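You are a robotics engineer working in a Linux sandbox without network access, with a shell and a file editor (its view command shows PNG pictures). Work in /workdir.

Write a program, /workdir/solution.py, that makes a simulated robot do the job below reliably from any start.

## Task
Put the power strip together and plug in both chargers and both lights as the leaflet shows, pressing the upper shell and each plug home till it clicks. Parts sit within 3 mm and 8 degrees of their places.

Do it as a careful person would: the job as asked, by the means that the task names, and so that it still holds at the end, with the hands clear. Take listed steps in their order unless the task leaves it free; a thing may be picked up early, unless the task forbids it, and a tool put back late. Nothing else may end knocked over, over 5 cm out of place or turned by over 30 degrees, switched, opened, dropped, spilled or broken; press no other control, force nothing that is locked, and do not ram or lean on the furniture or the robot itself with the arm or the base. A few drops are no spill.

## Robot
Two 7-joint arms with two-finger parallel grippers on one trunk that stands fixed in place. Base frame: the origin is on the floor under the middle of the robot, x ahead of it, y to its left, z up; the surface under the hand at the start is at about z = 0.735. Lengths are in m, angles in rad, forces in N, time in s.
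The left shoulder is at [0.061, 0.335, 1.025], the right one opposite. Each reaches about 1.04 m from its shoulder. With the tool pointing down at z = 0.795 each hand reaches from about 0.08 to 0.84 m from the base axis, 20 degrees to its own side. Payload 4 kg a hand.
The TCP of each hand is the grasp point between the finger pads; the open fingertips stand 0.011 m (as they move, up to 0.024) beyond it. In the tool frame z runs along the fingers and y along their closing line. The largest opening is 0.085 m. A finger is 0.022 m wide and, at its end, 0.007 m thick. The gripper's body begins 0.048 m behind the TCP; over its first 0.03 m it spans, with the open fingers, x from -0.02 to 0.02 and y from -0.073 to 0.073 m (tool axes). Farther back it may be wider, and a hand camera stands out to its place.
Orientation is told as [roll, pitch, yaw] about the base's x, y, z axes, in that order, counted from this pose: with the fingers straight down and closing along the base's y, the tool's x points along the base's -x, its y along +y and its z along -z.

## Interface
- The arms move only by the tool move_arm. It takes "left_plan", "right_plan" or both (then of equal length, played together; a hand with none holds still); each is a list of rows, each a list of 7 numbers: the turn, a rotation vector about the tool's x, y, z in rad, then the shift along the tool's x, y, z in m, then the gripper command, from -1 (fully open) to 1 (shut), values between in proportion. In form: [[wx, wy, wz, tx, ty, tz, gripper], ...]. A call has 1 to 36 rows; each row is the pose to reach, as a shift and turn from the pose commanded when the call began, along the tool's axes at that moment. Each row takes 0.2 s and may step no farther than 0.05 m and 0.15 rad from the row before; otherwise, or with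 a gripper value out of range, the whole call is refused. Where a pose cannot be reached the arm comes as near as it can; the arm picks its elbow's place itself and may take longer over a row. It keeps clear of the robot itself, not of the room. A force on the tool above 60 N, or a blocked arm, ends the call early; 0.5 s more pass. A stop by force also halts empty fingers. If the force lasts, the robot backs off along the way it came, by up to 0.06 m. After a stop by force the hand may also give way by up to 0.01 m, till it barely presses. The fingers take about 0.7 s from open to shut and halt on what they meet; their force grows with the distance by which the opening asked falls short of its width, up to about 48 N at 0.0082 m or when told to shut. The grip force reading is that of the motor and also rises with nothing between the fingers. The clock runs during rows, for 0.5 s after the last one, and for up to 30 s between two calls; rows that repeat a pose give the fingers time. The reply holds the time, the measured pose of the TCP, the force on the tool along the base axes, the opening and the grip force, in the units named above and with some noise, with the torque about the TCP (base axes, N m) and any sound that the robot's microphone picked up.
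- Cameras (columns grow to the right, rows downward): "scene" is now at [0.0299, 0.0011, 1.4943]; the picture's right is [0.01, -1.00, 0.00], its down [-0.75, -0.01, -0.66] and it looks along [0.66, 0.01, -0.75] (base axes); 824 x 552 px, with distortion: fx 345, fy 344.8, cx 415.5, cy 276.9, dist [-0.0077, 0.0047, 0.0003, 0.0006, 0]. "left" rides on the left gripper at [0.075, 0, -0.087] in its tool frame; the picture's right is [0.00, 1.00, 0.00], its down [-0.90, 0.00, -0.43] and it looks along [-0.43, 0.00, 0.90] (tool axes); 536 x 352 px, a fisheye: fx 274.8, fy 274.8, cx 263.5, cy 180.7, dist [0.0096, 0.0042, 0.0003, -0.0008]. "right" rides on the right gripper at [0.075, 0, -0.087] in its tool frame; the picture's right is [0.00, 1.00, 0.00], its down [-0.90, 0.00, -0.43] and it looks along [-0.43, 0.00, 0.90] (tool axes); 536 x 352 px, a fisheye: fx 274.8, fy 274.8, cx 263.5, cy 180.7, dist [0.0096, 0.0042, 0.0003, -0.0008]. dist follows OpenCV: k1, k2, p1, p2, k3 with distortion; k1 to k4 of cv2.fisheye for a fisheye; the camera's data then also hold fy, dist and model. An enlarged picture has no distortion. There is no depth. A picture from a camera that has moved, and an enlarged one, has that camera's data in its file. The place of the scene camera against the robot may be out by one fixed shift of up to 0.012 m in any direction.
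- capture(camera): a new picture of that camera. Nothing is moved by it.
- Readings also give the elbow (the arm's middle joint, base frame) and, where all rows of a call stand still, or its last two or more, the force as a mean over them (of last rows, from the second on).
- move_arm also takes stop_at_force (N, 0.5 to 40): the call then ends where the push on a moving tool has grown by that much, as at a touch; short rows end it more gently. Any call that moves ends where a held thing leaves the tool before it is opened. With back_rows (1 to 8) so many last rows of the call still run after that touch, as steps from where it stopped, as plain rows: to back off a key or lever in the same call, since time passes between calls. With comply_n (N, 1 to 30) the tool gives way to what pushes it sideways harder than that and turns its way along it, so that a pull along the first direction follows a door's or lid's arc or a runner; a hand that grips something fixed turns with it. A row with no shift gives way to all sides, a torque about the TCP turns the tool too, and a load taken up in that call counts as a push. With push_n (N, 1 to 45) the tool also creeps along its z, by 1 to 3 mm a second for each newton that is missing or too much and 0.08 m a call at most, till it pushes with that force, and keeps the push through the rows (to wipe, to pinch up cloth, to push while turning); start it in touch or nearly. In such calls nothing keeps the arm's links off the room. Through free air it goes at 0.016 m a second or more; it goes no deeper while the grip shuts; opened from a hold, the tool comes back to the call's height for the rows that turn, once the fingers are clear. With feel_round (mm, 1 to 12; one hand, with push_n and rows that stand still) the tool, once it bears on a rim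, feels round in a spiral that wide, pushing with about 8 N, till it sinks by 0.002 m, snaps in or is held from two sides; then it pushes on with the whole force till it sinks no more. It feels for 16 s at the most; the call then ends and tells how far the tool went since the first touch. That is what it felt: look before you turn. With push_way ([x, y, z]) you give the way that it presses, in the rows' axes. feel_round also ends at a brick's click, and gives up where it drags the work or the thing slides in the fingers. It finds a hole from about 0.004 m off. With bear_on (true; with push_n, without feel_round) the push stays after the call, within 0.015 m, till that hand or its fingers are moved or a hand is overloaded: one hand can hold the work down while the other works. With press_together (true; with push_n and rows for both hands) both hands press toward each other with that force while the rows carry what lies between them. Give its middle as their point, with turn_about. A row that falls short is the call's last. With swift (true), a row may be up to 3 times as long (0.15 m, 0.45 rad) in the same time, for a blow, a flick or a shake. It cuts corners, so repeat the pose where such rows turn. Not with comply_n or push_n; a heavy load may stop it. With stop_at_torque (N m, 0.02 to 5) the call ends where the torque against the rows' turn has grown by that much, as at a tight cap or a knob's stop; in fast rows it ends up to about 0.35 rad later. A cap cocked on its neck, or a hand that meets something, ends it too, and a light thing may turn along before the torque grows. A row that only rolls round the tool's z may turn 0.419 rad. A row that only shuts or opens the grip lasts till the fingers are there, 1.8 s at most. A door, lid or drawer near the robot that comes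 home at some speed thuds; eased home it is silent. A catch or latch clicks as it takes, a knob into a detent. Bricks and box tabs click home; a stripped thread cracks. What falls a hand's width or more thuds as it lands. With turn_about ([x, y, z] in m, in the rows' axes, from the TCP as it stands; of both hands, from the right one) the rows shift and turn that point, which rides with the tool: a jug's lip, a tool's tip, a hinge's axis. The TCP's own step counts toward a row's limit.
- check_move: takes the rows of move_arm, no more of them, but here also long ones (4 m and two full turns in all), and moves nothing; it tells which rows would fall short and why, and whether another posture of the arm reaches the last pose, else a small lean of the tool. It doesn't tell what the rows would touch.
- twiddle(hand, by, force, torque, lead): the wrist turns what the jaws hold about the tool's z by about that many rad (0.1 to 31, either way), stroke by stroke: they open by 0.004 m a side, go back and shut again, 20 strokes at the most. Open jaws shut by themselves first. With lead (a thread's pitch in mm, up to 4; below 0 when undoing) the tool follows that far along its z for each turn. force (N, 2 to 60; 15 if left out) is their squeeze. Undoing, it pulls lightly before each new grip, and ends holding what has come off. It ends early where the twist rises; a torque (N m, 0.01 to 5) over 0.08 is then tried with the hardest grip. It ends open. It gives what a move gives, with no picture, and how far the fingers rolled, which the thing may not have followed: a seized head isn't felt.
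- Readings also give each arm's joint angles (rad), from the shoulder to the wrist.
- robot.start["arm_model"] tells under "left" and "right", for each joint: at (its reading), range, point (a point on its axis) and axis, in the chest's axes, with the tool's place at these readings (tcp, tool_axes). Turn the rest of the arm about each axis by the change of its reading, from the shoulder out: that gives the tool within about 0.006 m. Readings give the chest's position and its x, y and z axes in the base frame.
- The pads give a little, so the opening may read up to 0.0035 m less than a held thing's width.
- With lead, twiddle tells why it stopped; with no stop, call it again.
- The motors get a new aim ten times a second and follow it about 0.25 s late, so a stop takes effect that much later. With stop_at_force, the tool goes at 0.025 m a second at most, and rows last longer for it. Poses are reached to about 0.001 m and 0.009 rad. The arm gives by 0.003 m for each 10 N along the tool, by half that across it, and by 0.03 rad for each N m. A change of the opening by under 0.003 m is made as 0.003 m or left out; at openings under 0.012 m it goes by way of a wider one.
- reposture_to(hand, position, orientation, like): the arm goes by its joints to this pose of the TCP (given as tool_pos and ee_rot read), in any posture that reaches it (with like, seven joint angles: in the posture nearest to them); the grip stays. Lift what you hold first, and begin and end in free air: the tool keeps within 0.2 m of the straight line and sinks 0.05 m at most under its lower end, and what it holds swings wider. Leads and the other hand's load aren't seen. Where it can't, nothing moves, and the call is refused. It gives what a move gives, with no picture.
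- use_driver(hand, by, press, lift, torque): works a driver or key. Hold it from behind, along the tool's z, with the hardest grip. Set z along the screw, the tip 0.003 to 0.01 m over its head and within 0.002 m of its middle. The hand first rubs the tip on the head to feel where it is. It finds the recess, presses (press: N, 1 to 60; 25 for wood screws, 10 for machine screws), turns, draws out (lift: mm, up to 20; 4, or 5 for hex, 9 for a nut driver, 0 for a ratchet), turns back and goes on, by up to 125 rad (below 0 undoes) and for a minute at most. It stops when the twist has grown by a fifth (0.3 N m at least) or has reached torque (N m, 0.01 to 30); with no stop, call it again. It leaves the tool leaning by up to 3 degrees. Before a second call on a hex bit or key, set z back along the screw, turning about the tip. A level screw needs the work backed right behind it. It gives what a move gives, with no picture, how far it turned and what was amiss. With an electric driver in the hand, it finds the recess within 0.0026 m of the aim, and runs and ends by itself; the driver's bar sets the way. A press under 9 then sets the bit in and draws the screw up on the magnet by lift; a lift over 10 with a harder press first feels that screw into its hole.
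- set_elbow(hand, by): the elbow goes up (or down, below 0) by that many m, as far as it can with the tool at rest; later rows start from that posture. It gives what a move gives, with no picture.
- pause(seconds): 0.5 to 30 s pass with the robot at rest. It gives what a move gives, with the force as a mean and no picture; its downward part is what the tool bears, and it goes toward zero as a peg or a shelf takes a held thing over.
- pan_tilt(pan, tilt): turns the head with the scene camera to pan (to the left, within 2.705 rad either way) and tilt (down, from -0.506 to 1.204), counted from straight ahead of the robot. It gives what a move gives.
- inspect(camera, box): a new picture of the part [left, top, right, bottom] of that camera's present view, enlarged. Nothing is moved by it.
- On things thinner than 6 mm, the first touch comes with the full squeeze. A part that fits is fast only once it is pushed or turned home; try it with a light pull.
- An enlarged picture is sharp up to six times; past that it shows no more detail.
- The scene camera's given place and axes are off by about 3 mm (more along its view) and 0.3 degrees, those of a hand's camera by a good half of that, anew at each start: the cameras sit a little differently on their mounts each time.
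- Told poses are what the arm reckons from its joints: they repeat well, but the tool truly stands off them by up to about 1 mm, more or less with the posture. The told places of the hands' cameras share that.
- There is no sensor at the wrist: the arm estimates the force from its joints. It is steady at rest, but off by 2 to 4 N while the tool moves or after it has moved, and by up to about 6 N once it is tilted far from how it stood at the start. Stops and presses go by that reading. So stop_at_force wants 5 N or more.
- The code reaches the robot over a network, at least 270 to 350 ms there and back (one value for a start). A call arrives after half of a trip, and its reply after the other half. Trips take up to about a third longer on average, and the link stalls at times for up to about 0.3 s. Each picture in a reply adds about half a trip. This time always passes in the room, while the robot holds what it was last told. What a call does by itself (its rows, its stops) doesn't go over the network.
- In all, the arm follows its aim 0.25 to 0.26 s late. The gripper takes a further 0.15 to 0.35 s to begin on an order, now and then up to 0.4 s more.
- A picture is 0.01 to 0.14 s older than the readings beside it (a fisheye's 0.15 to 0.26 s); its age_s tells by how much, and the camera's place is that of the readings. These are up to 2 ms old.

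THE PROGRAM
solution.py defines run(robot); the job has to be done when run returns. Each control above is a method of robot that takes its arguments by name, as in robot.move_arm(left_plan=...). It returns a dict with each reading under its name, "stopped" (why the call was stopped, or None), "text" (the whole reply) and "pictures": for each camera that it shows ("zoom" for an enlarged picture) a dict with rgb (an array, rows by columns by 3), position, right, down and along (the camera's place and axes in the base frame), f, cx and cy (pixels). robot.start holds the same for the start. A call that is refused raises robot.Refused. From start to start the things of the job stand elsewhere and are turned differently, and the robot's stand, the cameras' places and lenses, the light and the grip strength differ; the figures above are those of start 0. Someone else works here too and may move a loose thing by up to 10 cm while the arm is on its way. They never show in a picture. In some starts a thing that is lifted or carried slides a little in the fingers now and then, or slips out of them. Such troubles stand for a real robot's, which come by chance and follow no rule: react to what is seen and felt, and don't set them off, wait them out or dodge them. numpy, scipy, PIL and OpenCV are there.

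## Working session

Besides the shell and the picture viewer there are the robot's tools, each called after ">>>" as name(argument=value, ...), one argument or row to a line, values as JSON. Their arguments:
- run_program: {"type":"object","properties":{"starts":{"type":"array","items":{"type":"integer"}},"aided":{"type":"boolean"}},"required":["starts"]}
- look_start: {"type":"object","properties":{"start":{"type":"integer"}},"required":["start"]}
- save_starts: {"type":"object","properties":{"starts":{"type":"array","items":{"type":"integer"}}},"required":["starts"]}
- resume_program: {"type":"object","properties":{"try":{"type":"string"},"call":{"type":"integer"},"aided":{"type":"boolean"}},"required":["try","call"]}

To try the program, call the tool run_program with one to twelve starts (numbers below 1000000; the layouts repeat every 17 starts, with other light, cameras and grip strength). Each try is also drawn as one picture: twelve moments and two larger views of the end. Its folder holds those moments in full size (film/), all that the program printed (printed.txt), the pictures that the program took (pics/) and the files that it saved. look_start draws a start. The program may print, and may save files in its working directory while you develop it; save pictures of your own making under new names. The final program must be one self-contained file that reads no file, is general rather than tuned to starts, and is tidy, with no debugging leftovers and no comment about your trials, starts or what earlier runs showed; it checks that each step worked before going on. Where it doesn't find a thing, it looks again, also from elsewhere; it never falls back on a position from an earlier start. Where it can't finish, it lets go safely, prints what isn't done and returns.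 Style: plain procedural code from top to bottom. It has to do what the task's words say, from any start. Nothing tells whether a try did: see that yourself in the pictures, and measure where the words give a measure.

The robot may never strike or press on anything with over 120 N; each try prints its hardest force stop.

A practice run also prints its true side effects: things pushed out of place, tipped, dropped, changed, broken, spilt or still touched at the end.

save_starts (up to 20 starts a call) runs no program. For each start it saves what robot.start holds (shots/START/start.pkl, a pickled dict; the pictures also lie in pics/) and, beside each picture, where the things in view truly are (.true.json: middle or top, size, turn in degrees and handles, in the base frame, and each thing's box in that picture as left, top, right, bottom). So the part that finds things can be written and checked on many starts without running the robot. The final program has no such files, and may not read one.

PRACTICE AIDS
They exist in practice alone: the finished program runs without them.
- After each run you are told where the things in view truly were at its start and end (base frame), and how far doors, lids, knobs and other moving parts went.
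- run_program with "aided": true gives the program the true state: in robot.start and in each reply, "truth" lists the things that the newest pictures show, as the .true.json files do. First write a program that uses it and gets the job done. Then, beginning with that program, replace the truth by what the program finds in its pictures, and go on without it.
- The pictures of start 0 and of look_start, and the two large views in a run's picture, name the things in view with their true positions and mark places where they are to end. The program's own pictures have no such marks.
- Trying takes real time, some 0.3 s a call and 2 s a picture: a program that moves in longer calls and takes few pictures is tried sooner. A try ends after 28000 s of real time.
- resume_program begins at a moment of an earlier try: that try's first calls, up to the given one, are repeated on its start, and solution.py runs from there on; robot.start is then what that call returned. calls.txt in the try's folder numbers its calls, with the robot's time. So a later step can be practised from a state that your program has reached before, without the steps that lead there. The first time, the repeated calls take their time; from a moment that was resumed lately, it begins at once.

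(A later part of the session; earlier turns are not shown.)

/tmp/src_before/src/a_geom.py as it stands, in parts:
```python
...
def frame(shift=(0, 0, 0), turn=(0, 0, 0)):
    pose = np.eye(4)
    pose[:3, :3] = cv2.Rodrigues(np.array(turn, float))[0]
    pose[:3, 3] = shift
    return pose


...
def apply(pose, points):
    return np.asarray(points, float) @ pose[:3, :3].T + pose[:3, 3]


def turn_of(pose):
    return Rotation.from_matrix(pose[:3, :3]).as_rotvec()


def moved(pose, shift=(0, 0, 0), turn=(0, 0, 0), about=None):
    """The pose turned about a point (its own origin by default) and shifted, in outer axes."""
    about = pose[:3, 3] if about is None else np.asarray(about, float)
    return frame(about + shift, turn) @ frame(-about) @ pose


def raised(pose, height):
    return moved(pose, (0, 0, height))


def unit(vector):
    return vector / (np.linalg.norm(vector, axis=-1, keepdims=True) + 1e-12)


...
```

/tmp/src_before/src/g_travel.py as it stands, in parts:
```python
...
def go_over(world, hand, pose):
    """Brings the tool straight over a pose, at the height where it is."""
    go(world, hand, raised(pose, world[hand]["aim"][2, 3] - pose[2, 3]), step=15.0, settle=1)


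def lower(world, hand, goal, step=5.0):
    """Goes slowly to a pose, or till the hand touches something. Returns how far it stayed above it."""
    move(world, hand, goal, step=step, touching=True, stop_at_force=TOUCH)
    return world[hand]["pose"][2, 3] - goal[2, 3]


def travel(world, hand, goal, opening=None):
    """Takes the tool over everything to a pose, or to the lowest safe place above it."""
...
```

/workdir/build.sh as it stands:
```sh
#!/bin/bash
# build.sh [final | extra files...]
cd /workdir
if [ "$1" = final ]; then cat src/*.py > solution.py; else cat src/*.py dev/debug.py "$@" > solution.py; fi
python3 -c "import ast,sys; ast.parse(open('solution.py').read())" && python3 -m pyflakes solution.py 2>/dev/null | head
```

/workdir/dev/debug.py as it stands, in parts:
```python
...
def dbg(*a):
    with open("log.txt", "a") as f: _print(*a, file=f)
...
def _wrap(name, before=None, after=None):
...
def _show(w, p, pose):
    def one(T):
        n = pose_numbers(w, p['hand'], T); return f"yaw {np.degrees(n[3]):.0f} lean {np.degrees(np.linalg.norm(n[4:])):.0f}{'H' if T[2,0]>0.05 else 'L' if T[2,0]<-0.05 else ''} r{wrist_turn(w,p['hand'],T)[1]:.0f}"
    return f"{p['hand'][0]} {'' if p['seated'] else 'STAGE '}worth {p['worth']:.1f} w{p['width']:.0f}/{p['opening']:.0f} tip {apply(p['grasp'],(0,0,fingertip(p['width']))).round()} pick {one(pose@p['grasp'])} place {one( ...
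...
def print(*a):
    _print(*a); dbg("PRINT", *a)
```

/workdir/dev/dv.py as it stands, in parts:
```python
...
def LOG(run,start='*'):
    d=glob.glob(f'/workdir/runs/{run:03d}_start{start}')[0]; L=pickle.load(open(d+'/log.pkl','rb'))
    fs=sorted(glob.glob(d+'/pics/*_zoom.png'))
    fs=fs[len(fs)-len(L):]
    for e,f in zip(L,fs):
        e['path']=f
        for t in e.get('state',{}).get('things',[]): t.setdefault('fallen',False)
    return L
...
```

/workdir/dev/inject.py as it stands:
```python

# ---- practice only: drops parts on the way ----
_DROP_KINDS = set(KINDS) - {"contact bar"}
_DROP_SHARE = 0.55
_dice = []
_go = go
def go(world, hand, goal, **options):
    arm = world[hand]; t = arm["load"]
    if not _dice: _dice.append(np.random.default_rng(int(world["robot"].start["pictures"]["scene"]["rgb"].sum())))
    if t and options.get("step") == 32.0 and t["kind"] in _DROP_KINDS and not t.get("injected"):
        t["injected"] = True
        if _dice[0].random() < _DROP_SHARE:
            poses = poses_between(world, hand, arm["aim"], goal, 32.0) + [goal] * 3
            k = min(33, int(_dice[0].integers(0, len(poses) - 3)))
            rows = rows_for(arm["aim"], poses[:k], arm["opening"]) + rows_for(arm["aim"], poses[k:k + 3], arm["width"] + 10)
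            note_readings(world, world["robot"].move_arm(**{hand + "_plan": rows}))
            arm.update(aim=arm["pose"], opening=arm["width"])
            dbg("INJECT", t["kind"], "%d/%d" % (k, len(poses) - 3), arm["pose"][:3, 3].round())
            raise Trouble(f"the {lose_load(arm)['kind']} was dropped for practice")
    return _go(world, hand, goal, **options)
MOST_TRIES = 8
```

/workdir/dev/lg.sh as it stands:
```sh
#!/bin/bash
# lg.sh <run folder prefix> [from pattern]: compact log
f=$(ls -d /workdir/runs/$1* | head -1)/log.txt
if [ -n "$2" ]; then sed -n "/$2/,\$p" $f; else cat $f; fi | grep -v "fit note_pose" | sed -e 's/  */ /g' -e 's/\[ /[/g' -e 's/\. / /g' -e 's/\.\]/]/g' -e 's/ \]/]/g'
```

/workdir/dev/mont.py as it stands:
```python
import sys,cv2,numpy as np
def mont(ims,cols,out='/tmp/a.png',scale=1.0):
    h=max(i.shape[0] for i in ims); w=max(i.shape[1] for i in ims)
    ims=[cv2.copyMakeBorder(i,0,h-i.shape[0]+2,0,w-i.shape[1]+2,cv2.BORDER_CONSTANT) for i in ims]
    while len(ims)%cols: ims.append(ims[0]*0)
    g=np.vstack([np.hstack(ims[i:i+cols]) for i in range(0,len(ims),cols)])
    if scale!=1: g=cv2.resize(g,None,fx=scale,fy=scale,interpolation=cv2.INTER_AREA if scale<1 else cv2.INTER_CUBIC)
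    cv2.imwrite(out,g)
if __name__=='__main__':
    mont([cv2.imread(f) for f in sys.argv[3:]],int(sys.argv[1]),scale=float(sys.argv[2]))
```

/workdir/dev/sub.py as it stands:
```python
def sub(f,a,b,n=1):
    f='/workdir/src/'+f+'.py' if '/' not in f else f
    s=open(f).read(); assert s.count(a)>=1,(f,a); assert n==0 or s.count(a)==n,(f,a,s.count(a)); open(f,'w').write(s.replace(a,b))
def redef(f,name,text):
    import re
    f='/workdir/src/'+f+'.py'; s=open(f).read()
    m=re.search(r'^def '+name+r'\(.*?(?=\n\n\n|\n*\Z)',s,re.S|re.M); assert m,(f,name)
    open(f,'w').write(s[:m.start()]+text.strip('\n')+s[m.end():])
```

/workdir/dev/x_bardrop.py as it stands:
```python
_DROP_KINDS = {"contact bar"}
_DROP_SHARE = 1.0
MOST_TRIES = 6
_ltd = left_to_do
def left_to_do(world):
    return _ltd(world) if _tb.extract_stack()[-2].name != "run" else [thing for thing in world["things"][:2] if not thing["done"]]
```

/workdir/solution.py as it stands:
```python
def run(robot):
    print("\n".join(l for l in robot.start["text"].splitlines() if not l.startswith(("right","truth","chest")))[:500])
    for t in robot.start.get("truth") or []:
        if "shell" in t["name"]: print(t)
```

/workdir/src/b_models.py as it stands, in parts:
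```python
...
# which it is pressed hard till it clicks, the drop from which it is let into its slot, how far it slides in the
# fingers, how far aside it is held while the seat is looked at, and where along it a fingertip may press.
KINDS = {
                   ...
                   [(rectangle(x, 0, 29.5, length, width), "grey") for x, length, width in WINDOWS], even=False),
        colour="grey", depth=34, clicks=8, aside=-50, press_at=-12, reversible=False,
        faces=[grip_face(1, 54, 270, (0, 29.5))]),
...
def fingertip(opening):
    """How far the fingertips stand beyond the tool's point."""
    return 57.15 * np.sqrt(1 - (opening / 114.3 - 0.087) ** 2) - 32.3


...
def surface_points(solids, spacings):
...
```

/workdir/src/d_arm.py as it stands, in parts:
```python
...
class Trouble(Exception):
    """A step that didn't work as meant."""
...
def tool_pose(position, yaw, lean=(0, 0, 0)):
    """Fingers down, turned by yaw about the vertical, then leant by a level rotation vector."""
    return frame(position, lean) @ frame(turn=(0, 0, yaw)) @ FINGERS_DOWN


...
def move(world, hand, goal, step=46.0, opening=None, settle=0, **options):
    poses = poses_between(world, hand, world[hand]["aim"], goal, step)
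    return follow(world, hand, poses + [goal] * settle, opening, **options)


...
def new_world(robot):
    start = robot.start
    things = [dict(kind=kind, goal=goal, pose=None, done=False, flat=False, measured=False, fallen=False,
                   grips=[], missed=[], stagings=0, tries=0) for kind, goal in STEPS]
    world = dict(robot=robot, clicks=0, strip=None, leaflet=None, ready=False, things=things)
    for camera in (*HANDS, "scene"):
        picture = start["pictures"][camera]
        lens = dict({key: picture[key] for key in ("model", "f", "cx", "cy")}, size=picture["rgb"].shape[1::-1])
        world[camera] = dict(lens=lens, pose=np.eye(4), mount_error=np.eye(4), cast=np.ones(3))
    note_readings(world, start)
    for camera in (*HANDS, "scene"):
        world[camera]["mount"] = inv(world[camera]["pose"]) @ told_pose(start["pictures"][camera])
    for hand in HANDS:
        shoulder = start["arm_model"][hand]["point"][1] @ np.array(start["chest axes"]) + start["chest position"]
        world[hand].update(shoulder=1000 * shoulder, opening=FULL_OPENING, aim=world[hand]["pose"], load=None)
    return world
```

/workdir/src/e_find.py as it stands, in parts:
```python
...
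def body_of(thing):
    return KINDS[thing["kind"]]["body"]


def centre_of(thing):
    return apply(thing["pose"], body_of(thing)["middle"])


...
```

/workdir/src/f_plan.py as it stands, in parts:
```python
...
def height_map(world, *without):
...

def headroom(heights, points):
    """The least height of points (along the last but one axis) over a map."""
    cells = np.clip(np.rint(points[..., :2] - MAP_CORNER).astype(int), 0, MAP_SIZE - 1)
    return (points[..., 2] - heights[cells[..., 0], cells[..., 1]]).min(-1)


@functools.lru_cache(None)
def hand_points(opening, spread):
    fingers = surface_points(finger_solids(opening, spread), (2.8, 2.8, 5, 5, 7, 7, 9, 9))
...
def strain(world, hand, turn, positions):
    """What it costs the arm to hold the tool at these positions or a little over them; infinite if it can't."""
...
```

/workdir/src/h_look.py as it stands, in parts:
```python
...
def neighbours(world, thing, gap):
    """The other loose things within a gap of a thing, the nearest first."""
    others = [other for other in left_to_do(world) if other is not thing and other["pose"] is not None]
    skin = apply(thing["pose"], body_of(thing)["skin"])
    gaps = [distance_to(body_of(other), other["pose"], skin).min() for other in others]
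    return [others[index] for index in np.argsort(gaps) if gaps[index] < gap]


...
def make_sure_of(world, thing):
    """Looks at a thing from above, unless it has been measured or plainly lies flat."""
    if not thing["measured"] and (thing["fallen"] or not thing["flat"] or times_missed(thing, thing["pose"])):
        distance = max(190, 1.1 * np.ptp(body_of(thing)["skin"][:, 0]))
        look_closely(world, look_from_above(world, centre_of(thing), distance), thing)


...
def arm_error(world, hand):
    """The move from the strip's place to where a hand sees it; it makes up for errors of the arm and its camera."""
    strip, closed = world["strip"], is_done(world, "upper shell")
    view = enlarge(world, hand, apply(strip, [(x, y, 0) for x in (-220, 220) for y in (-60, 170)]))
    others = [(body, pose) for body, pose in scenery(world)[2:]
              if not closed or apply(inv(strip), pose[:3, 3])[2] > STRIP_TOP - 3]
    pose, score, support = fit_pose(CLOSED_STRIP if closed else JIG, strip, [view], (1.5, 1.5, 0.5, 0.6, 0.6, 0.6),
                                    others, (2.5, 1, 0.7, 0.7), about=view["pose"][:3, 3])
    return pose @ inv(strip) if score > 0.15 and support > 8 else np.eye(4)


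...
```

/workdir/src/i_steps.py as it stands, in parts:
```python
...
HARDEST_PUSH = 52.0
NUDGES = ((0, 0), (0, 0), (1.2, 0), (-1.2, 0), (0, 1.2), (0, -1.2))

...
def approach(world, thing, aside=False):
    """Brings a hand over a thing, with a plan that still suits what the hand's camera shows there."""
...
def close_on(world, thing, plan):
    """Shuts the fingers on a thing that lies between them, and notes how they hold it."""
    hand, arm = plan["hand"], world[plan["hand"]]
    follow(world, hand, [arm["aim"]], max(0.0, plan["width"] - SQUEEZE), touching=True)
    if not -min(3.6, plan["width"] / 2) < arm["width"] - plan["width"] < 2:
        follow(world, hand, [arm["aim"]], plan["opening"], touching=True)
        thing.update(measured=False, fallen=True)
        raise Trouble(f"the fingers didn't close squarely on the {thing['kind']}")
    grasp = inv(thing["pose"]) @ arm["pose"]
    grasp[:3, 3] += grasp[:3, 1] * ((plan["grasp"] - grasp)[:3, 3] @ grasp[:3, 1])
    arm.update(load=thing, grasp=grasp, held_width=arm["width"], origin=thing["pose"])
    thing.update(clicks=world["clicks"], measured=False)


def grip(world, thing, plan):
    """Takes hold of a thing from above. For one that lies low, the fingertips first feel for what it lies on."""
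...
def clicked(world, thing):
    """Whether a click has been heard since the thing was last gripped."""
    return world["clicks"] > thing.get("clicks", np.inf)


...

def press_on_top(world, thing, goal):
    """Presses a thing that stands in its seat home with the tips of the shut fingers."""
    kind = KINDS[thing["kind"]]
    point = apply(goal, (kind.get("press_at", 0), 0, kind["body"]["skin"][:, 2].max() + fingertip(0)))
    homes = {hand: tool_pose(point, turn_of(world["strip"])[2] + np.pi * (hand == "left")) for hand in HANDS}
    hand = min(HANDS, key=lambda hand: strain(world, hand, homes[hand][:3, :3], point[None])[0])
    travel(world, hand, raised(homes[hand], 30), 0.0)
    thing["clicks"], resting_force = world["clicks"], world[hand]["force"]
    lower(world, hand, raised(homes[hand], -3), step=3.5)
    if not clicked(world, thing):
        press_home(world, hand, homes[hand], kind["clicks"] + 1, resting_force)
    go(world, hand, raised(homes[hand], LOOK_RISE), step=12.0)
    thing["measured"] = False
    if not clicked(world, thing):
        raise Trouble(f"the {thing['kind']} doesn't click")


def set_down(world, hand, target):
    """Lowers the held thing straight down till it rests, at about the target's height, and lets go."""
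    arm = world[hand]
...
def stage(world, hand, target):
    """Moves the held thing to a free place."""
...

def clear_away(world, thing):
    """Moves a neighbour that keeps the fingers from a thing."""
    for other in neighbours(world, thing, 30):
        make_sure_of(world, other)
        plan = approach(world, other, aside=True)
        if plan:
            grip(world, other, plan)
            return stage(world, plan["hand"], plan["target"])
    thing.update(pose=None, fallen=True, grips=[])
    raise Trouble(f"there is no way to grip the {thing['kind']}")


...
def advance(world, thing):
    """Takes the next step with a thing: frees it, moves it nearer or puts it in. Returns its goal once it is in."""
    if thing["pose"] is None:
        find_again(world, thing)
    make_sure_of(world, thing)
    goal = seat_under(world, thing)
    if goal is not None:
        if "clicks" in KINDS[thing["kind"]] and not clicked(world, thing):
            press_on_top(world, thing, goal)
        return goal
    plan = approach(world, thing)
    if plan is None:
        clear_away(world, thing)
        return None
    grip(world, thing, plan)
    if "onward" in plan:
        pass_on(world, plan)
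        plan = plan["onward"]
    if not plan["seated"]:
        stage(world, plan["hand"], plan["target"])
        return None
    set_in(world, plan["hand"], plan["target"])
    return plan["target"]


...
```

```bash
cd /workdir && python3 - <<'E'
exec(open('dev/sub.py').read())
sub('h_look','others, (2.5, 1, 0.7, 0.7), about','others, (4.5, 2, 1, 0.7, 0.7), about')
sub('b_models','clicks=8, aside=-50, press_at=-12,','clicks=3.8, aside=-50, press_opening=39,')
sub('b_models','''# fingers, how far aside it is held while the seat is looked at, and where along it a fingertip may press.''','''# fingers, how far aside it is held while the seat is looked at, and the opening with which fingertips press on it.''')
redef('i_steps','press_on_top','''
def press_on_top(world, thing, goal):
    """Presses a thing that stands in its seat home with the fingertips."""
    kind = KINDS[thing["kind"]]
    opening = kind.get("press_opening", 0.0)
    point = apply(goal, (0, 0, kind["body"]["skin"][:, 2].max() + fingertip(opening)))
    homes = {hand: tool_pose(point, turn_of(world["strip"])[2] + np.pi * (hand == "left")) for hand in HANDS}
    hand = min(HANDS, key=lambda hand: strain(world, hand, homes[hand][:3, :3], point[None])[0])
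    travel(world, hand, raised(homes[hand], 30), opening)
    home, resting_force = arm_error(world, hand) @ homes[hand], world[hand]["force"]
    thing.update(clicks=world["clicks"], measured=False, presses=thing["presses"] + 1)
    go_over(world, hand, home)
    lower(world, hand, raised(home, -3), step=3.5)
    if not clicked(world, thing):
        press_home(world, hand, home, kind["clicks"] + 1, resting_force)
    go(world, hand, raised(home, LOOK_RISE), step=12.0)
    if not clicked(world, thing):
        raise Trouble(f"the {thing['kind']} doesn't click")
''')
sub('i_steps','thing.update(clicks=world["clicks"], measured=False)\n','thing.update(clicks=world["clicks"], measured=False, presses=0)\n')
sub('i_steps','''    if goal is not None:
        if "clicks" in''','''    if goal is not None and thing["presses"] < 2:
        if "clicks" in''')
sub('d_arm','stagings=0, tries=0)','stagings=0, presses=0, tries=0)')
E
cat > dev/x_press.py <<'E'
_press_home = press_home
def press_home(*a):
    if _tb.extract_stack()[-2].name != "set_in": return _press_home(*a)
E
./build.sh dev/x_press.py; ./dev/lg.sh 022_start46 "== rocker" | sed '/== charging/,$d' | grep -v "fit judge" | cut -c1-170;  ./dev/lg.sh 022_start50 "== green" | sed '/== stick/,$d' | grep -v "fit \|#" | cut -c1-170
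```

```text
== rocker module (call 67)
 PLAN rocker module l worth 1.3 w40/54 tip [0 0 11] pick yaw 85 lean 0 r545 place yaw 90 lean 0 r596 2.3s
 #69 t150 l [590.7 229.5 823] e [-0.3 0.1 -0.2] [-4 -4 0] F [-1 1 1] w54.1 0N 
 #70 pic 21 left f 983 look_closely
 LOOK rocker module True [589.9 231.4 761.3] tilt 0 /0 err [-0.1 1.4 0.3] flat 0.2s
 #71 t152 l [590 231.6 809.2] e [0.1 0.2 -0.4] [-5 -4 2] F [0 2 0] w54.1 0N 
 #72 t154 l [590.4 231.7 777.9] e [0.5 0.3 -0.2] [3 0 -3] F [-2 1 1] w54.1 0N 8.0 
 #73 t156 l [590.5 231.6 778.3] e [0.6 0.2 0.2] [3 0 -3] F [-2 2 1] w40.0 40N 
 #74 t158 l [590.3 231.4 824] e [0.4 0 0.1] [3 0 -3] F [-1 0 0] w40.0 41N 
PRINT Trouble: the rocker module slipped out of the fingers
 #76 t163 l [379.9 480.5 1000.4] e [-0.1 0.5 0.4] [-3 3 -1] F [-1 0 0] w30.7 0N 
== rocker module (call 76)
 #77 pic 22 scene f 1346 scene_views
 #78 pic 23 scene f 1278 scene_views
 SURVEY rocker module [603.7 162.2 772.9] tilt 0 /0 err [1.7 -0.8 -0.1] 
 SURVEYED 1.8s
 #79 t170 l [602.2 155.9 856.1] e [0.3 0 0] [2 0 4] F [-2 0 1] w85.1 0N 
 #80 pic 24 left f 719 look_closely
 LOOK rocker module True [602.7 163.8 773.5] tilt 0 /0 err [0.7 0.8 0.5] 1.9s
 PLAN rocker module l worth 0.4 w40/54 tip [-4 0 11] pick yaw 88 lean 0 r573 place yaw 90 lean 0 r594 1.1s
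 #82 t175 l [602.6 168.9 835.2] e [-0.3 0.7 -0.1] [0 3 2] F [-1 0 1] w54.4 0N 
 #83 pic 25 left f 962 look_closely
 LOOK rocker module True [602.8 164 773.6] tilt 0 /0 err [0.8 1 0.6] 2.6s
 #84 t179 l [603.7 168.4 822.1] e [0.7 0 0.1] [0 2 0] F [-1 -1 -1] w54.4 0N 
 #85 t182 l [603.5 168.4 790.2] e [0.5 0 -0.3] [1 3 2] F [0 0 2] w54.4 0N 8.0 
 #86 t184 l [603.5 168.3 790.7] e [0.5 -0.1 0.2] [0 1 2] F [-1 0 2] w40.0 40N 
 #87 t185 l [603.1 168.4 824] e [0.1 0 0] [0 1 2] F [-1 0 -1] w40.0 40N 
 #88 t187 l [609.4 120.1 823.8] e [-0.8 -0.5 -0.2] [2 -4 -3] F [-1 1 0] w40.0 41N 
 #89 pic 26 left f 760 look_at_load
 fit look_at_load rocker module d [0.4 -0.5 -0.2] deg [0.1 -0.2 -0] sc 0.37 sup 46
 fit look_at_load rocker module d [0.4 -0.5 -0.2] deg [0.1 -0.2 -0] sc 0.37 sup 46
 LOAD [609.9 116.2 806.5] tilt 0 /0 err [-0.1 2.2 0.5] None
 #90 pic 27 left f 338 arm_error
 fit arm_error JIG d [-0.1 1 -0.2] deg [0.1 0 -0.1] sc 0.47 sup 60
 #91 t190 l [609.7 121.2 823.9] e [0 -0 -0] [2 -3 -2] F [0 1 0] w40.0 40N 
 #92 t192 l [610 121.4 796.9] e [0.3 0.2 0] [4 -2 -2] F [-1 2 0] w40.0 40N 8.0 
 #93 t195 l [610.5 121.3 782.4] e [0.8 0.1 2.5] [2 0 -2] F [-2 2 5] w40.0 41N 8.0 
 #94 t197 l [610.4 121.3 782.5] e [0.7 0.1 2.6] [4 -2 -2] F [-1 1 0] w46.7 0N 
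 #95 t199 l [609.7 121.2 828] e [0 -0 0.5] [2 -3 -2] F [-2 1 1] w46.7 0N 
 #96 pic 28 left f 1174 seated
 SEATED True
== green charger (call 193)
 PLAN green charger r worth -0.8 w36/50 tip [-2 0 13] pick yaw -54 lean 35L r517 place yaw -90 lean 55H r562 2.3s
 LOOK green charger False [656 -311.1 755.9] tilt 90 /90 err [98 12.9 -0.1] flat 0.2s
PRINT Trouble: the green charger isn't where it was
== green charger (call 198)
 SURVEY green charger [558.7 -324.1 756] tilt 90 /90 err [0.7 -0.1 -0] flat
 SURVEYED 0.6s
 PLAN green charger r worth -0.7 w36/50 tip [0 0 13] pick yaw -52 lean 50L r409 place yaw -90 lean 40H r572 1.0s
 LOOK green charger True [559.1 -325 755.7] tilt 90 /90 err [1.1 -1 -0.3] flat 0.3s
 LOAD [609.9 25.5 825.2] tilt 0 /0 err [0.9 -0.5 -0.8] None
== pink charger (call 222)
 PLAN pink charger r STAGE worth -0.2 w36/50 tip [5 0 17] pick yaw -81 lean 15L r701 place yaw -225 lean 15L r566 8.7s
 LOOK pink charger True [769.3 -420.6 747] tilt 90 /90 err [0.3 -1.6 0] flat 0.3s
 LOAD [559.9 -339.9 795.3] tilt 87 /88 err [-1.1 0.1 -0.7] None
== pink charger (call 235)
 PLAN pink charger r worth -1.0 w36/50 tip [0 0 13] pick yaw -45 lean 40L r381 place yaw -90 lean 50H r556 0.9s
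 LOOK pink charger True [562.6 -340.1 755.9] tilt 90 /90 err [0.6 -0.1 -0.1] flat 0.2s
 LOAD [610.4 -21.8 822.7] tilt 4 /4 err [0.4 0.2 -0.3] None
== night light (call 256)
 PLAN night light r STAGE worth -3.7 w59/73 tip [4 2 14] pick yaw -188 lean 10H r691 place yaw -90 lean 10H r507 8.7s
 LOOK night light True [799.7 -319.8 759.3] tilt 90 /90 err [0.7 -0.8 0.3] flat 0.3s
 LOAD [560.4 -320 804.3] tilt 90 /90 err [0.4 -1 -0.7] None
== night light (call 269)
 PLAN night light r worth -2.7 w36/50 tip [5 0 13] pick yaw -180 lean 30L r669 place yaw -90 lean 60H r558 0.6s
 LOOK night light True [558.8 -319.5 759.1] tilt 90 /90 err [-0.2 -0.5 0.1] flat 0.3s
PRINT Trouble: the night light slipped out of the fingers
== night light (call 277)
 SURVEY night light [563.5 -318.7 760.1] tilt 94 /96 err [0.5 0.3 1.1] 
 SURVEYED 4.1s
 LOOK night light True [563.4 -319.1 760.1] tilt 95 /96 err [0.4 -0.1 1.1] 4.2s
 PLAN night light r worth -2.8 w36/50 tip [5 0 13] pick yaw -181 lean 35L r696 place yaw -90 lean 60H r558 0.7s
 LOOK night light True [562.3 -319.8 759] tilt 97 /96 err [-0.7 -0.8 0] 4.8s
 LOAD [610.9 -70.9 827.8] tilt 2 /2 err [0.9 0.1 -0.2] None
```

>>> run_program(
  starts=[56,57],
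  aided=true,
)

```text
start 56: the program ran to its end; ended at 666 s after 310 calls; force stops 0; side effects: none; picture: runs/025_start56/film.png
truly, at the start (base frame, m): brass contact bar middle [0.715, 0.055, 0.751], turned -90.0 degrees; brass contact bar middle [0.775, 0.055, 0.751], turned -90.0 degrees; overload breaker middle [0.58, 0.295, 0.76], turned -84.0 degrees; rocker module middle [0.59, 0.23, 0.761], turned -95.0 degrees; charging module middle [0.67, 0.285, 0.759], turned -86.0 degrees; socket insert middle [0.76, 0.28, 0.759], turned -87.0 degrees; socket insert middle [0.75, 0.2, 0.759], turned -96.0 degrees; socket insert middle [0.579, -0.259, 0.759], turned -12.0 degrees; upper shell middle [0.67, 0.365, 0.759], turned 0.0 degrees; green travel charger middle [0.65, -0.246, 0.756], turned -71.0 degrees; pink travel charger middle [0.861, -0.218, 0.747], turned -86.0 degrees; orange night light middle [0.733, -0.246, 0.775], turned 42.0 degrees; purple stick lamp middle [0.75, -0.095, 0.777], turned -90.0 degrees; lower shell middle [0.61, 0.04, 0.75], turned -90.0 degrees; blue work board middle [0.67, 0.04, 0.748], turned -90.0 degrees
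truly, at the end (base frame, m): brass contact bar middle [0.601, 0.028, 0.755], turned -90.0 degrees; brass contact bar middle [0.62, 0.027, 0.755], turned -90.0 degrees; overload breaker middle [0.61, 0.144, 0.764], turned -90.0 degrees; rocker module middle [0.61, 0.116, 0.765], turned -90.0 degrees; charging module middle [0.61, -0.068, 0.763], turned -90.0 degrees; socket insert middle [0.611, 0.075, 0.763], turned -90.0 degrees; socket insert middle [0.611, 0.027, 0.763], turned -90.0 degrees; socket insert middle [0.611, -0.02, 0.763], turned 90.0 degrees; upper shell middle [0.61, 0.039, 0.763], turned -90.0 degrees; green travel charger middle [0.612, 0.075, 0.791], turned -90.0 degrees; pink travel charger middle [0.612, 0.027, 0.792], turned -90.0 degrees; orange night light middle [0.612, -0.021, 0.793], turned 90.0 degrees; purple stick lamp middle [0.61, -0.068, 0.797], turned -90.0 degrees
Trouble: the upper shell isn't home
Trouble: the green charger isn't home
Trouble: the pink charger isn't home
Trouble: the night light isn't home
Trouble: the stick lamp isn't home
The power strip is together and all four plugs have clicked home.

start 57: the program ran to its end; ended at 803 s after 345 calls; force stops 0; side effects: none; picture: runs/025_start57/film.png
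truly, at the start (base frame, m): brass contact bar middle [0.715, 0.005, 0.751], turned -90.0 degrees; brass contact bar middle [0.775, 0.005, 0.751], turned -90.0 degrees; overload breaker middle [0.58, 0.245, 0.76], turned -84.0 degrees; rocker module middle [0.59, 0.18, 0.761], turned -95.0 degrees; charging module middle [0.67, 0.235, 0.759], turned -86.0 degrees; socket insert middle [0.76, 0.23, 0.759], turned -87.0 degrees; socket insert middle [0.75, 0.15, 0.759], turned -96.0 degrees; socket insert middle [0.863, -0.413, 0.75], turned 130.0 degrees; upper shell middle [0.67, 0.315, 0.759], turned 0.0 degrees; green travel charger middle [0.688, -0.299, 0.756], turned -49.0 degrees; pink travel charger middle [0.845, -0.277, 0.75], turned 1.0 degrees; orange night light middle [0.654, -0.359, 0.759], turned 103.0 degrees; purple stick lamp middle [0.75, -0.145, 0.777], turned -90.0 degrees; lower shell middle [0.61, -0.01, 0.75], turned -90.0 degrees; blue work board middle [0.67, -0.01, 0.748], turned -90.0 degrees
truly, at the end (base frame, m): brass contact bar middle [0.602, -0.022, 0.755], turned -90.0 degrees; brass contact bar middle [0.62, -0.021, 0.755], turned -90.0 degrees; overload breaker middle [0.611, 0.094, 0.764], turned -90.0 degrees; rocker module middle [0.611, 0.067, 0.765], turned -90.0 degrees; charging module middle [0.61, -0.118, 0.763], turned 90.0 degrees; socket insert middle [0.612, 0.026, 0.763], turned -90.0 degrees; socket insert middle [0.611, -0.022, 0.763], turned -90.0 degrees; socket insert middle [0.611, -0.07, 0.763], turned 90.0 degrees; upper shell middle [0.611, -0.01, 0.763], turned -90.0 degrees; green travel charger middle [0.613, 0.026, 0.79], turned 90.0 degrees; pink travel charger middle [0.612, -0.022, 0.79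], turned -90.0 degrees; orange night light middle [0.612, -0.07, 0.792], turned -90.0 degrees; purple stick lamp middle [0.611, -0.118, 0.798], turned -90.0 degrees
Trouble: the charging module slipped out of the fingers
Trouble: the upper shell isn't home
Trouble: the green charger isn't home
Trouble: the pink charger isn't home
Trouble: the night light isn't home
Trouble: the stick lamp isn't home
The power strip is together and all four plugs have clicked home.
```

```bash
cd /workdir && ./dev/lg.sh 025_start57 "== charging" | sed '/== socket/,$d' | grep -v "fit judge" | cut -c1-150 | grep -v "#.* t[0-9]"; python3 - <<'E'
exec(open('/workdir/dev/dv.py').read())
L=LOG(25,57)
ids=[i for i,e in enumerate(L) if 17<=i<=40 and e['camera']!='scene' and e['tag'] in('look_closely','seated','look_at_load')]
print(ids)
mont([cv2.imread(L[i]['path']) for i in ids[:15]],5,scale=0.72)
E
```

```text
== charging module (call 83)
 PLAN charging module l worth 1.0 w40/54 tip [3 0 14] pick yaw 94 lean 10H r616 place yaw 90 lean 10H r684 2.1s
 #86 pic 25 left f 1009 look_closely
 LOOK charging module True [670.2 235.1 759.2] tilt 0 /0 err [0.2 0.1 0.2] flat 0.2s
PRINT Trouble: the charging module slipped out of the fingers
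== charging module (call 92)
 #93 pic 26 scene f 1353 scene_views
 #94 pic 27 scene f 1260 scene_views
 SURVEY charging module [684.5 93.6 759.4] tilt 0 /180 err [4.5 0.6 0.4] flat
 SURVEYED 2.1s
 #96 pic 28 left f 675 look_closely
 LOOK charging module True [680.7 93.6 758] tilt 180 /180 err [0.7 0.6 -1] flat 2.8s
 PLAN charging module l STAGE worth -3.5 w30/44 tip [0 8 7] pick yaw 136 lean 45H r468 place yaw 90 lean 45L r631 50.1s
 #99 pic 29 left f 1037 look_closely
 LOOK charging module True [680.4 93.2 758] tilt 180 /180 err [0.4 0.2 -1] flat 3.4s
 #105 pic 30 left f 860 look_at_load
 fit look_at_load charging module d [0.8 0.2 0] deg [0.1 0.1 -0.1] sc 0.49 sup 41
 fit look_at_load charging module d [2.1 -0.1 -1.3] deg [0 6.2 -0] sc 0.50 sup 43
 LOAD [559.4 200.5 828.9] tilt 90 /90 err [-0.6 2.5 -0.1] None
== charging module (call 109)
 PLAN charging module l worth -1.4 w30/44 tip [0 8 21] pick yaw 90 lean 35H r508 place yaw -0 lean 55L r540 0.8s
 #112 pic 31 left f 1038 look_closely
 LOOK charging module True [560.6 198.8 762.6] tilt 90 /90 err [0.6 0.8 -1.4] 0.2s
 #118 pic 32 left f 817 look_at_load
 fit look_at_load charging module d [-0.7 -0.6 0.2] deg [-0.1 -0.9 0.3] sc 0.50 sup 44
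 fit look_at_load charging module d [-0.7 -0.6 0.2] deg [-0.1 -1 0.3] sc 0.50 sup 44
 LOAD [609.1 -119.1 816.7] tilt 1 /0 err [1.1 -0.1 0.7] None
 #119 pic 33 left f 171 arm_error
 fit arm_error JIG d [0.2 -0.7 -0.4] deg [-0 0.1 -0] sc 0.46 sup 376
 #125 pic 34 left f 919 seated
 SEATED True
 #127 pic 35 scene f 1353 scene_views
 #128 pic 36 scene f 1260 scene_views
 SURVEYED 0.4s
[17, 18, 20, 21, 22, 24, 25, 28, 29, 30, 31, 32, 34, 37, 38, 40]
```

View /tmp/a.png

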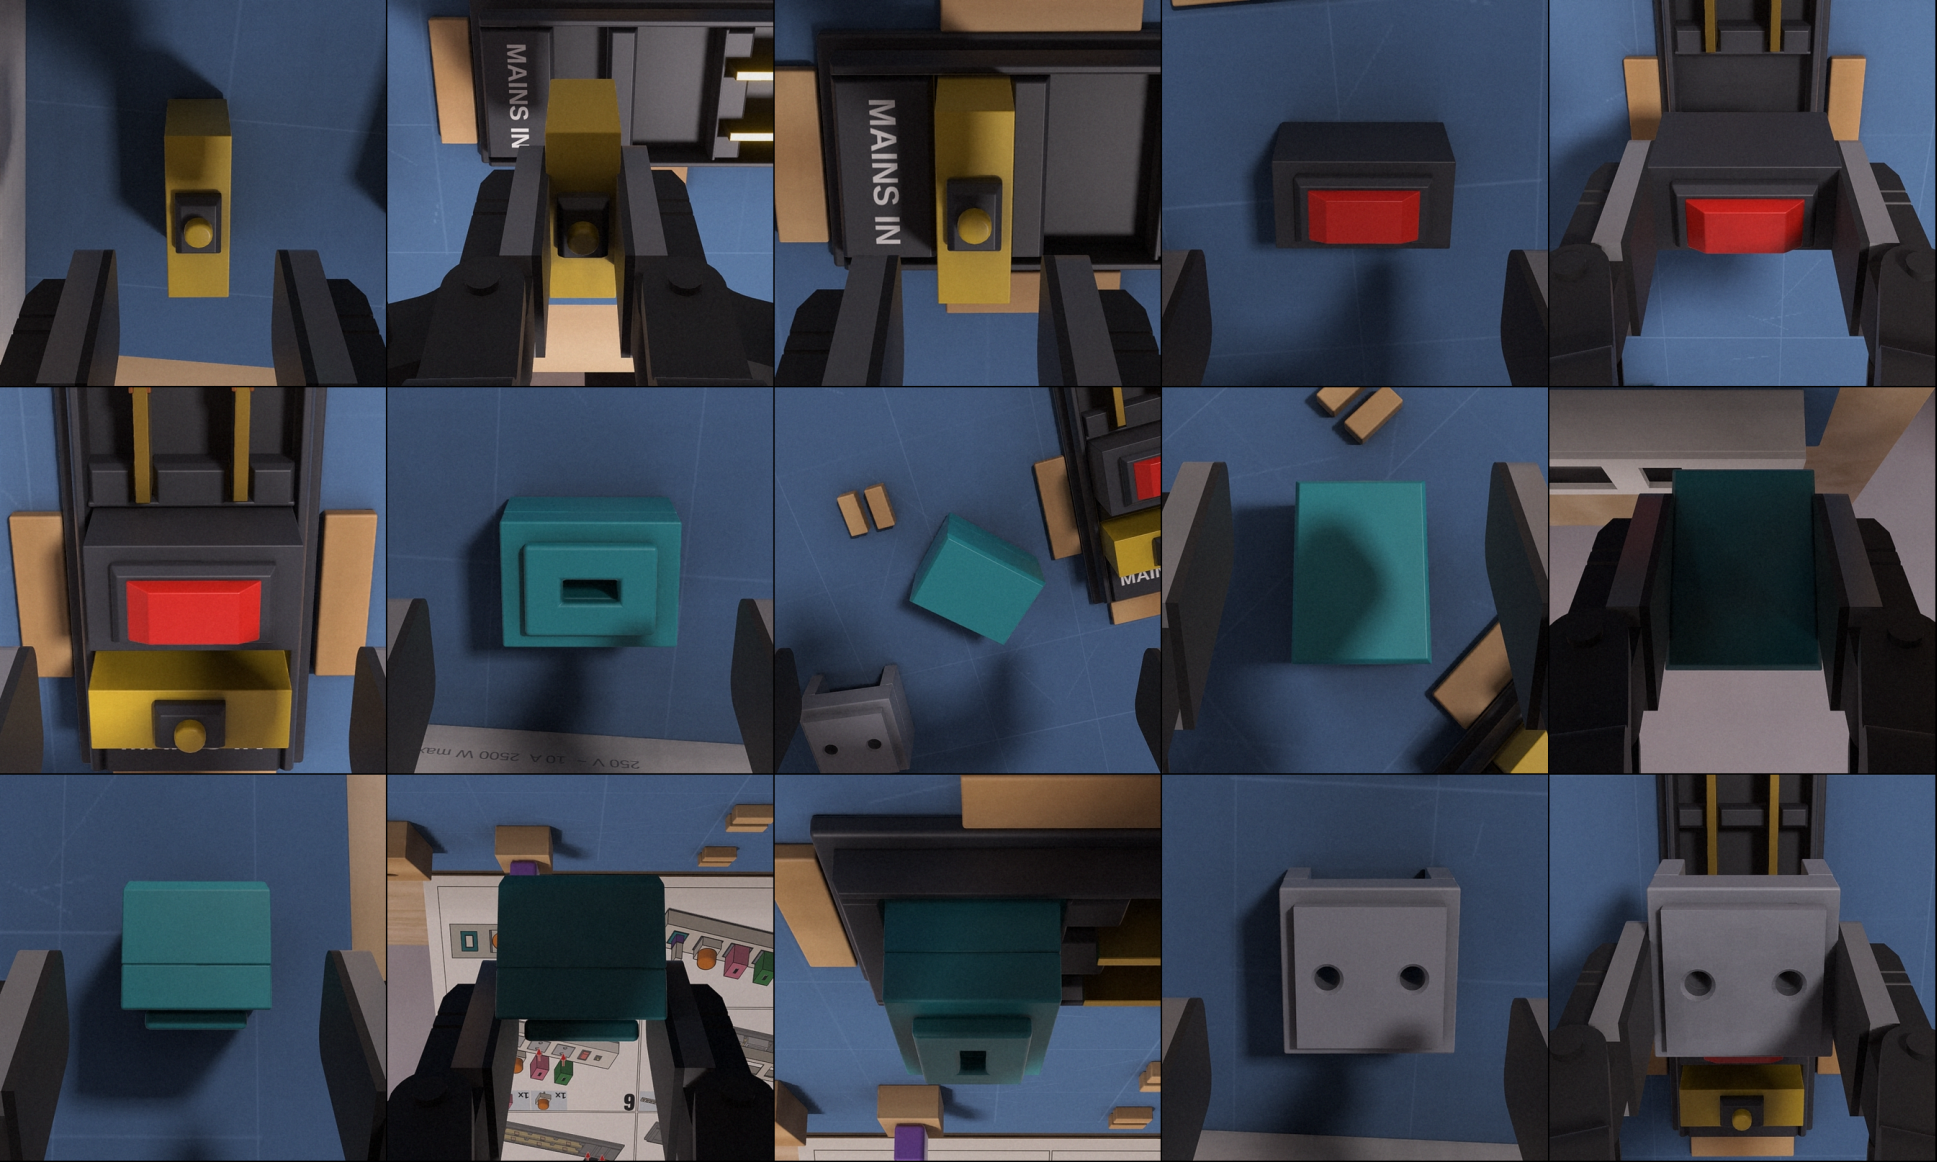

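```bash
cd /workdir && python3 - <<'E'
exec(open('dev/sub.py').read())
sub('f_plan','''def headroom(heights, points):
    """The least height of points (along the last but one axis) over a map."""
    cells = np.clip(np.rint(points[..., :2] - MAP_CORNER).astype(int), 0, MAP_SIZE - 1)
    return (points[..., 2] - heights[cells[..., 0], cells[..., 1]]).min(-1)
''','''def map_at(grid, points):
    cells = np.clip(np.rint(points[..., :2] - MAP_CORNER).astype(int), 0, MAP_SIZE - 1)
    return grid[cells[..., 0], cells[..., 1]]


def headroom(heights, points):
    """The least height of points (along the last but one axis) over a map."""
    return (points[..., 2] - map_at(heights, points)).min(-1)
''')
sub('f_plan','''@functools.lru_cache(None)
def holds_of(''','''def easiest(world, poses):
    """The hand, and the one of the tool poses, that strain an arm least."""
    options = [(strain(world, hand, pose[:3, :3], pose[None, :3, 3])[0], hand, pose)
               for hand in HANDS for pose in poses]
    cost, hand, pose = min(options, key=lambda option: option[0])
    if np.isinf(cost):
        raise Trouble("neither hand reaches there")
    return hand, pose


@functools.lru_cache(None)
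def holds_of(''')
sub('i_steps','''    point = apply(goal, (0, 0, kind["body"]["skin"][:, 2].max() + fingertip(opening)))
    homes = {hand: tool_pose(point, turn_of(world["strip"])[2] + np.pi * (hand == "left")) for hand in HANDS}
    hand = min(HANDS, key=lambda hand: strain(world, hand, homes[hand][:3, :3], point[None])[0])
    travel(world, hand, raised(homes[hand], 30), opening)
    home, resting_force = arm_error(world, hand) @ homes[hand], world[hand]["force"]
''','''    point = apply(goal, (0, 0, kind["body"]["skin"][:, 2].max() + fingertip(opening)))
    hand, home = easiest(world, [tool_pose(point, turn_of(world["strip"])[2] + turn) for turn in (0, np.pi)])
    travel(world, hand, raised(home, 30), opening)
    home, resting_force = arm_error(world, hand) @ home, world[hand]["force"]
''')
redef('i_steps','clear_away','''
def drag_clear(world, thing):
    """Puts the shut fingertips on a thing and drags it toward more room."""
    heights, middle = height_map(world, thing), centre_of(thing)
    points = apply(thing["pose"], surface_points(body_of(thing)["solids"], [5] * 9))
    floor = np.uint8(heights < world["strip"][2, 3] + 1)
    room = cv2.distanceTransform(floor, cv2.DIST_L2, 5) - cv2.distanceTransform(1 - floor, cv2.DIST_L2, 5)
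    ways = [reach * np.array([np.cos(a), np.sin(a), 0]) for reach in DRAGS for a in np.arange(16) * np.pi / 8]
    way = max(ways, key=lambda way: sum(np.minimum(map_at(room, points + share * way), 20).mean()
                                        for share in (0.5, 1, 1)))
    top = np.r_[middle[:2], points[:, 2].max()] + 2 * unit(way)
    yaw = np.arctan2(thing["pose"][1, 0], thing["pose"][0, 0])
    hand, pose = easiest(world, [tool_pose(top, yaw + turn, -lean * EY) @ frame(-fingertip(0) * EZ)
                                 for turn in (0, np.pi) for lean in (0, 0.3, 0.6)])
    travel(world, hand, raised(pose, 30), 0.0)
    lower(world, hand, raised(pose, -8), step=3.0)
    move(world, hand, moved(world[hand]["aim"], way), step=1.5, push_n=TOUCH, push_way=list(-pose[2, :3]))
    go(world, hand, raised(world[hand]["pose"], LOOK_RISE), step=12.0)
    thing.update(pose=None, last=moved(thing["pose"], way), fallen=True, grips=[])


def clear_away(world, thing):
    """Makes room for the fingers around a thing, by moving a neighbour or else the thing itself."""
    for other in neighbours(world, thing, 30):
        make_sure_of(world, other)
        plan = other["kind"] != "contact bar" and approach(world, other, aside=True)
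        if plan:
            grip(world, other, plan)
            return stage(world, plan["hand"], plan["target"])
    drag_clear(world, thing)
''')
sub('i_steps','''NUDGES =''','''DRAGS = (15, 25, 40)
NUDGES =''')
E
cat >> dev/debug.py <<'E'
_wrap("drag_clear", before=lambda w, t: dbg("  DRAG", t["kind"], centre_of(t).round()))
_wrap("pass_on", before=lambda w, p: dbg("  PASS", _show(w, p["onward"], p["target"])))
E
sed -i 's/MOST_TRIES = 6/MOST_TRIES = 7/' dev/x_bardrop.py; cat dev/x_bardrop.py; ./build.sh dev/inject.py dev/x_bardrop.py
```

```text
_DROP_KINDS = {"contact bar"}
_DROP_SHARE = 1.0
MOST_TRIES = 7
_ltd = left_to_do
def left_to_do(world):
    return _ltd(world) if _tb.extract_stack()[-2].name != "run" else [thing for thing in world["things"][:2] if not thing["done"]]
```

>>> run_program(
  starts=[40,42,45],
  aided=true,
)

```text
start 40: the program ran to its end; ended at 369 s after 121 calls; force stops 0; side effects: none; picture: runs/026_start40/film.png
truly, at the start (base frame, m): brass contact bar middle [0.715, 0.005, 0.751], turned -90.0 degrees; brass contact bar middle [0.775, 0.005, 0.751], turned -90.0 degrees; overload breaker middle [0.58, 0.245, 0.76], turned -84.0 degrees; rocker module middle [0.59, 0.18, 0.761], turned -95.0 degrees; charging module middle [0.67, 0.235, 0.759], turned -86.0 degrees; socket insert middle [0.76, 0.23, 0.759], turned -87.0 degrees; socket insert middle [0.75, 0.15, 0.759], turned -96.0 degrees; socket insert middle [0.863, -0.413, 0.75], turned 130.0 degrees; upper shell middle [0.67, 0.315, 0.759], turned 0.0 degrees; green travel charger middle [0.688, -0.299, 0.756], turned -49.0 degrees; pink travel charger middle [0.845, -0.277, 0.75], turned 1.0 degrees; orange night light middle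 [0.654, -0.359, 0.759], turned 103.0 degrees; purple stick lamp middle [0.75, -0.145, 0.777], turned -90.0 degrees; lower shell middle [0.61, -0.01, 0.75], turned -90.0 degrees; blue work board middle [0.67, -0.01, 0.748], turned -90.0 degrees
truly, at the end (base frame, m): brass contact bar middle [0.579, -0.021, 0.749], turned -89.0 degrees; brass contact bar middle [0.62, -0.022, 0.755], turned -90.0 degrees; overload breaker middle [0.58, 0.245, 0.76], turned -84.0 degrees; rocker module middle [0.59, 0.18, 0.761], turned -95.0 degrees; charging module middle [0.67, 0.235, 0.759], turned -86.0 degrees; socket insert middle [0.76, 0.23, 0.759], turned -87.0 degrees; socket insert middle [0.75, 0.15, 0.759], turned -96.0 degrees; socket insert middle [0.863, -0.413, 0.75], turned 130.0 degrees; upper shell middle [0.67, 0.315, 0.759], turned 0.0 degrees; green travel charger middle [0.688, -0.299, 0.756], turned 33.0 degrees; pink travel charger middle [0.845, -0.277, 0.75], turned 1.0 degrees; orange night light middle [0.653, -0.359, 0.759], turned 103.0 degrees; purple stick lamp middle [0.75, -0.145, 0.777], turned -90.0 degrees
Trouble: the contact bar was dropped for practice
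Trouble: the contact bar was dropped for practice
Not done: contact bar.

start 42: the program ran to its end; ended at 191 s after 73 calls; force stops 0; side effects: none; picture: runs/026_start42/film.png
truly, at the start (base frame, m): brass contact bar middle [0.715, 0.055, 0.751], turned -90.0 degrees; brass contact bar middle [0.775, 0.055, 0.751], turned -90.0 degrees; overload breaker middle [0.58, 0.295, 0.76], turned -84.0 degrees; rocker module middle [0.59, 0.23, 0.761], turned -95.0 degrees; charging module middle [0.67, 0.285, 0.759], turned -86.0 degrees; socket insert middle [0.76, 0.28, 0.759], turned -87.0 degrees; socket insert middle [0.75, 0.2, 0.759], turned -96.0 degrees; socket insert middle [0.61, -0.175, 0.759], turned -82.0 degrees; upper shell middle [0.67, 0.365, 0.759], turned 0.0 degrees; green travel charger middle [0.596, -0.257, 0.756], turned 6.0 degrees; pink travel charger middle [0.742, -0.318, 0.756], turned -94.0 degrees; orange night light middle [0.646, -0.236, 0.759], turned -120.0 degrees; purple stick lamp middle [0.75, -0.095, 0.777], turned -90.0 degrees; lower shell middle [0.61, 0.04, 0.75], turned -90.0 degrees; blue work board middle [0.67, 0.04, 0.748], turned -90.0 degrees
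truly, at the end (base frame, m): brass contact bar middle [0.601, 0.027, 0.755], turned -90.0 degrees; brass contact bar middle [0.619, 0.028, 0.755], turned -90.0 degrees; overload breaker middle [0.58, 0.295, 0.76], turned -84.0 degrees; rocker module middle [0.59, 0.23, 0.761], turned -95.0 degrees; charging module middle [0.67, 0.285, 0.759], turned -86.0 degrees; socket insert middle [0.76, 0.28, 0.759], turned -87.0 degrees; socket insert middle [0.75, 0.2, 0.759], turned -96.0 degrees; socket insert middle [0.61, -0.175, 0.759], turned -82.0 degrees; upper shell middle [0.67, 0.365, 0.759], turned 0.0 degrees; green travel charger middle [0.596, -0.257, 0.756], turned 12.0 degrees; pink travel charger middle [0.742, -0.318, 0.756], turned -95.0 degrees; orange night light middle [0.646, -0.236, 0.759], turned -120.0 degrees; purple stick lamp middle [0.75, -0.095, 0.777], turned -90.0 degrees
Trouble: the contact bar was dropped for practice
Trouble: the contact bar was dropped for practice
Trouble: the fingers didn't close squarely on the contact bar
The power strip is together and all four plugs have clicked home.

start 45: the program ran to its end; ended at 336 s after 92 calls; force stops 0; side effects: none; picture: runs/026_start45/film.png
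truly, at the start (base frame, m): brass contact bar middle [0.715, 0.055, 0.751], turned -90.0 degrees; brass contact bar middle [0.775, 0.055, 0.751], turned -90.0 degrees; overload breaker middle [0.58, 0.295, 0.76], turned -84.0 degrees; rocker module middle [0.59, 0.23, 0.761], turned -95.0 degrees; charging module middle [0.67, 0.285, 0.759], turned -86.0 degrees; socket insert middle [0.76, 0.28, 0.759], turned -87.0 degrees; socket insert middle [0.75, 0.2, 0.759], turned -96.0 degrees; socket insert middle [0.576, -0.252, 0.759], turned 119.0 degrees; upper shell middle [0.67, 0.365, 0.759], turned 0.0 degrees; green travel charger middle [0.765, -0.359, 0.747], turned -137.0 degrees; pink travel charger middle [0.847, -0.243, 0.747], turned -78.0 degrees; orange night light middle [0.646, -0.308, 0.759], turned -112.0 degrees; purple stick lamp middle [0.75, -0.095, 0.777], turned -90.0 degrees; lower shell middle [0.61, 0.04, 0.75], turned -90.0 degrees; blue work board middle [0.67, 0.04, 0.748], turned -90.0 degrees
truly, at the end (base frame, m): brass contact bar middle [0.715, 0.054, 0.751], turned -90.0 degrees; brass contact bar middle [0.647, 0.031, 0.748], turned -85.0 degrees; overload breaker middle [0.58, 0.295, 0.76], turned -84.0 degrees; rocker module middle [0.59, 0.23, 0.761], turned -95.0 degrees; charging module middle [0.67, 0.285, 0.759], turned -86.0 degrees; socket insert middle [0.76, 0.279, 0.759], turned -87.0 degrees; socket insert middle [0.75, 0.199, 0.759], turned -96.0 degrees; socket insert middle [0.576, -0.252, 0.759], turned 119.0 degrees; upper shell middle [0.67, 0.365, 0.759], turned 0.0 degrees; green travel charger middle [0.765, -0.359, 0.747], turned -137.0 degrees; pink travel charger middle [0.847, -0.243, 0.747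], turned -78.0 degrees; orange night light middle [0.646, -0.308, 0.759], turned -112.0 degrees; purple stick lamp middle [0.75, -0.096, 0.777], turned -90.0 degrees
Trouble: the contact bar was dropped for practice
Trouble: the contact bar isn't where it was
Not done: contact bar, contact bar.
```

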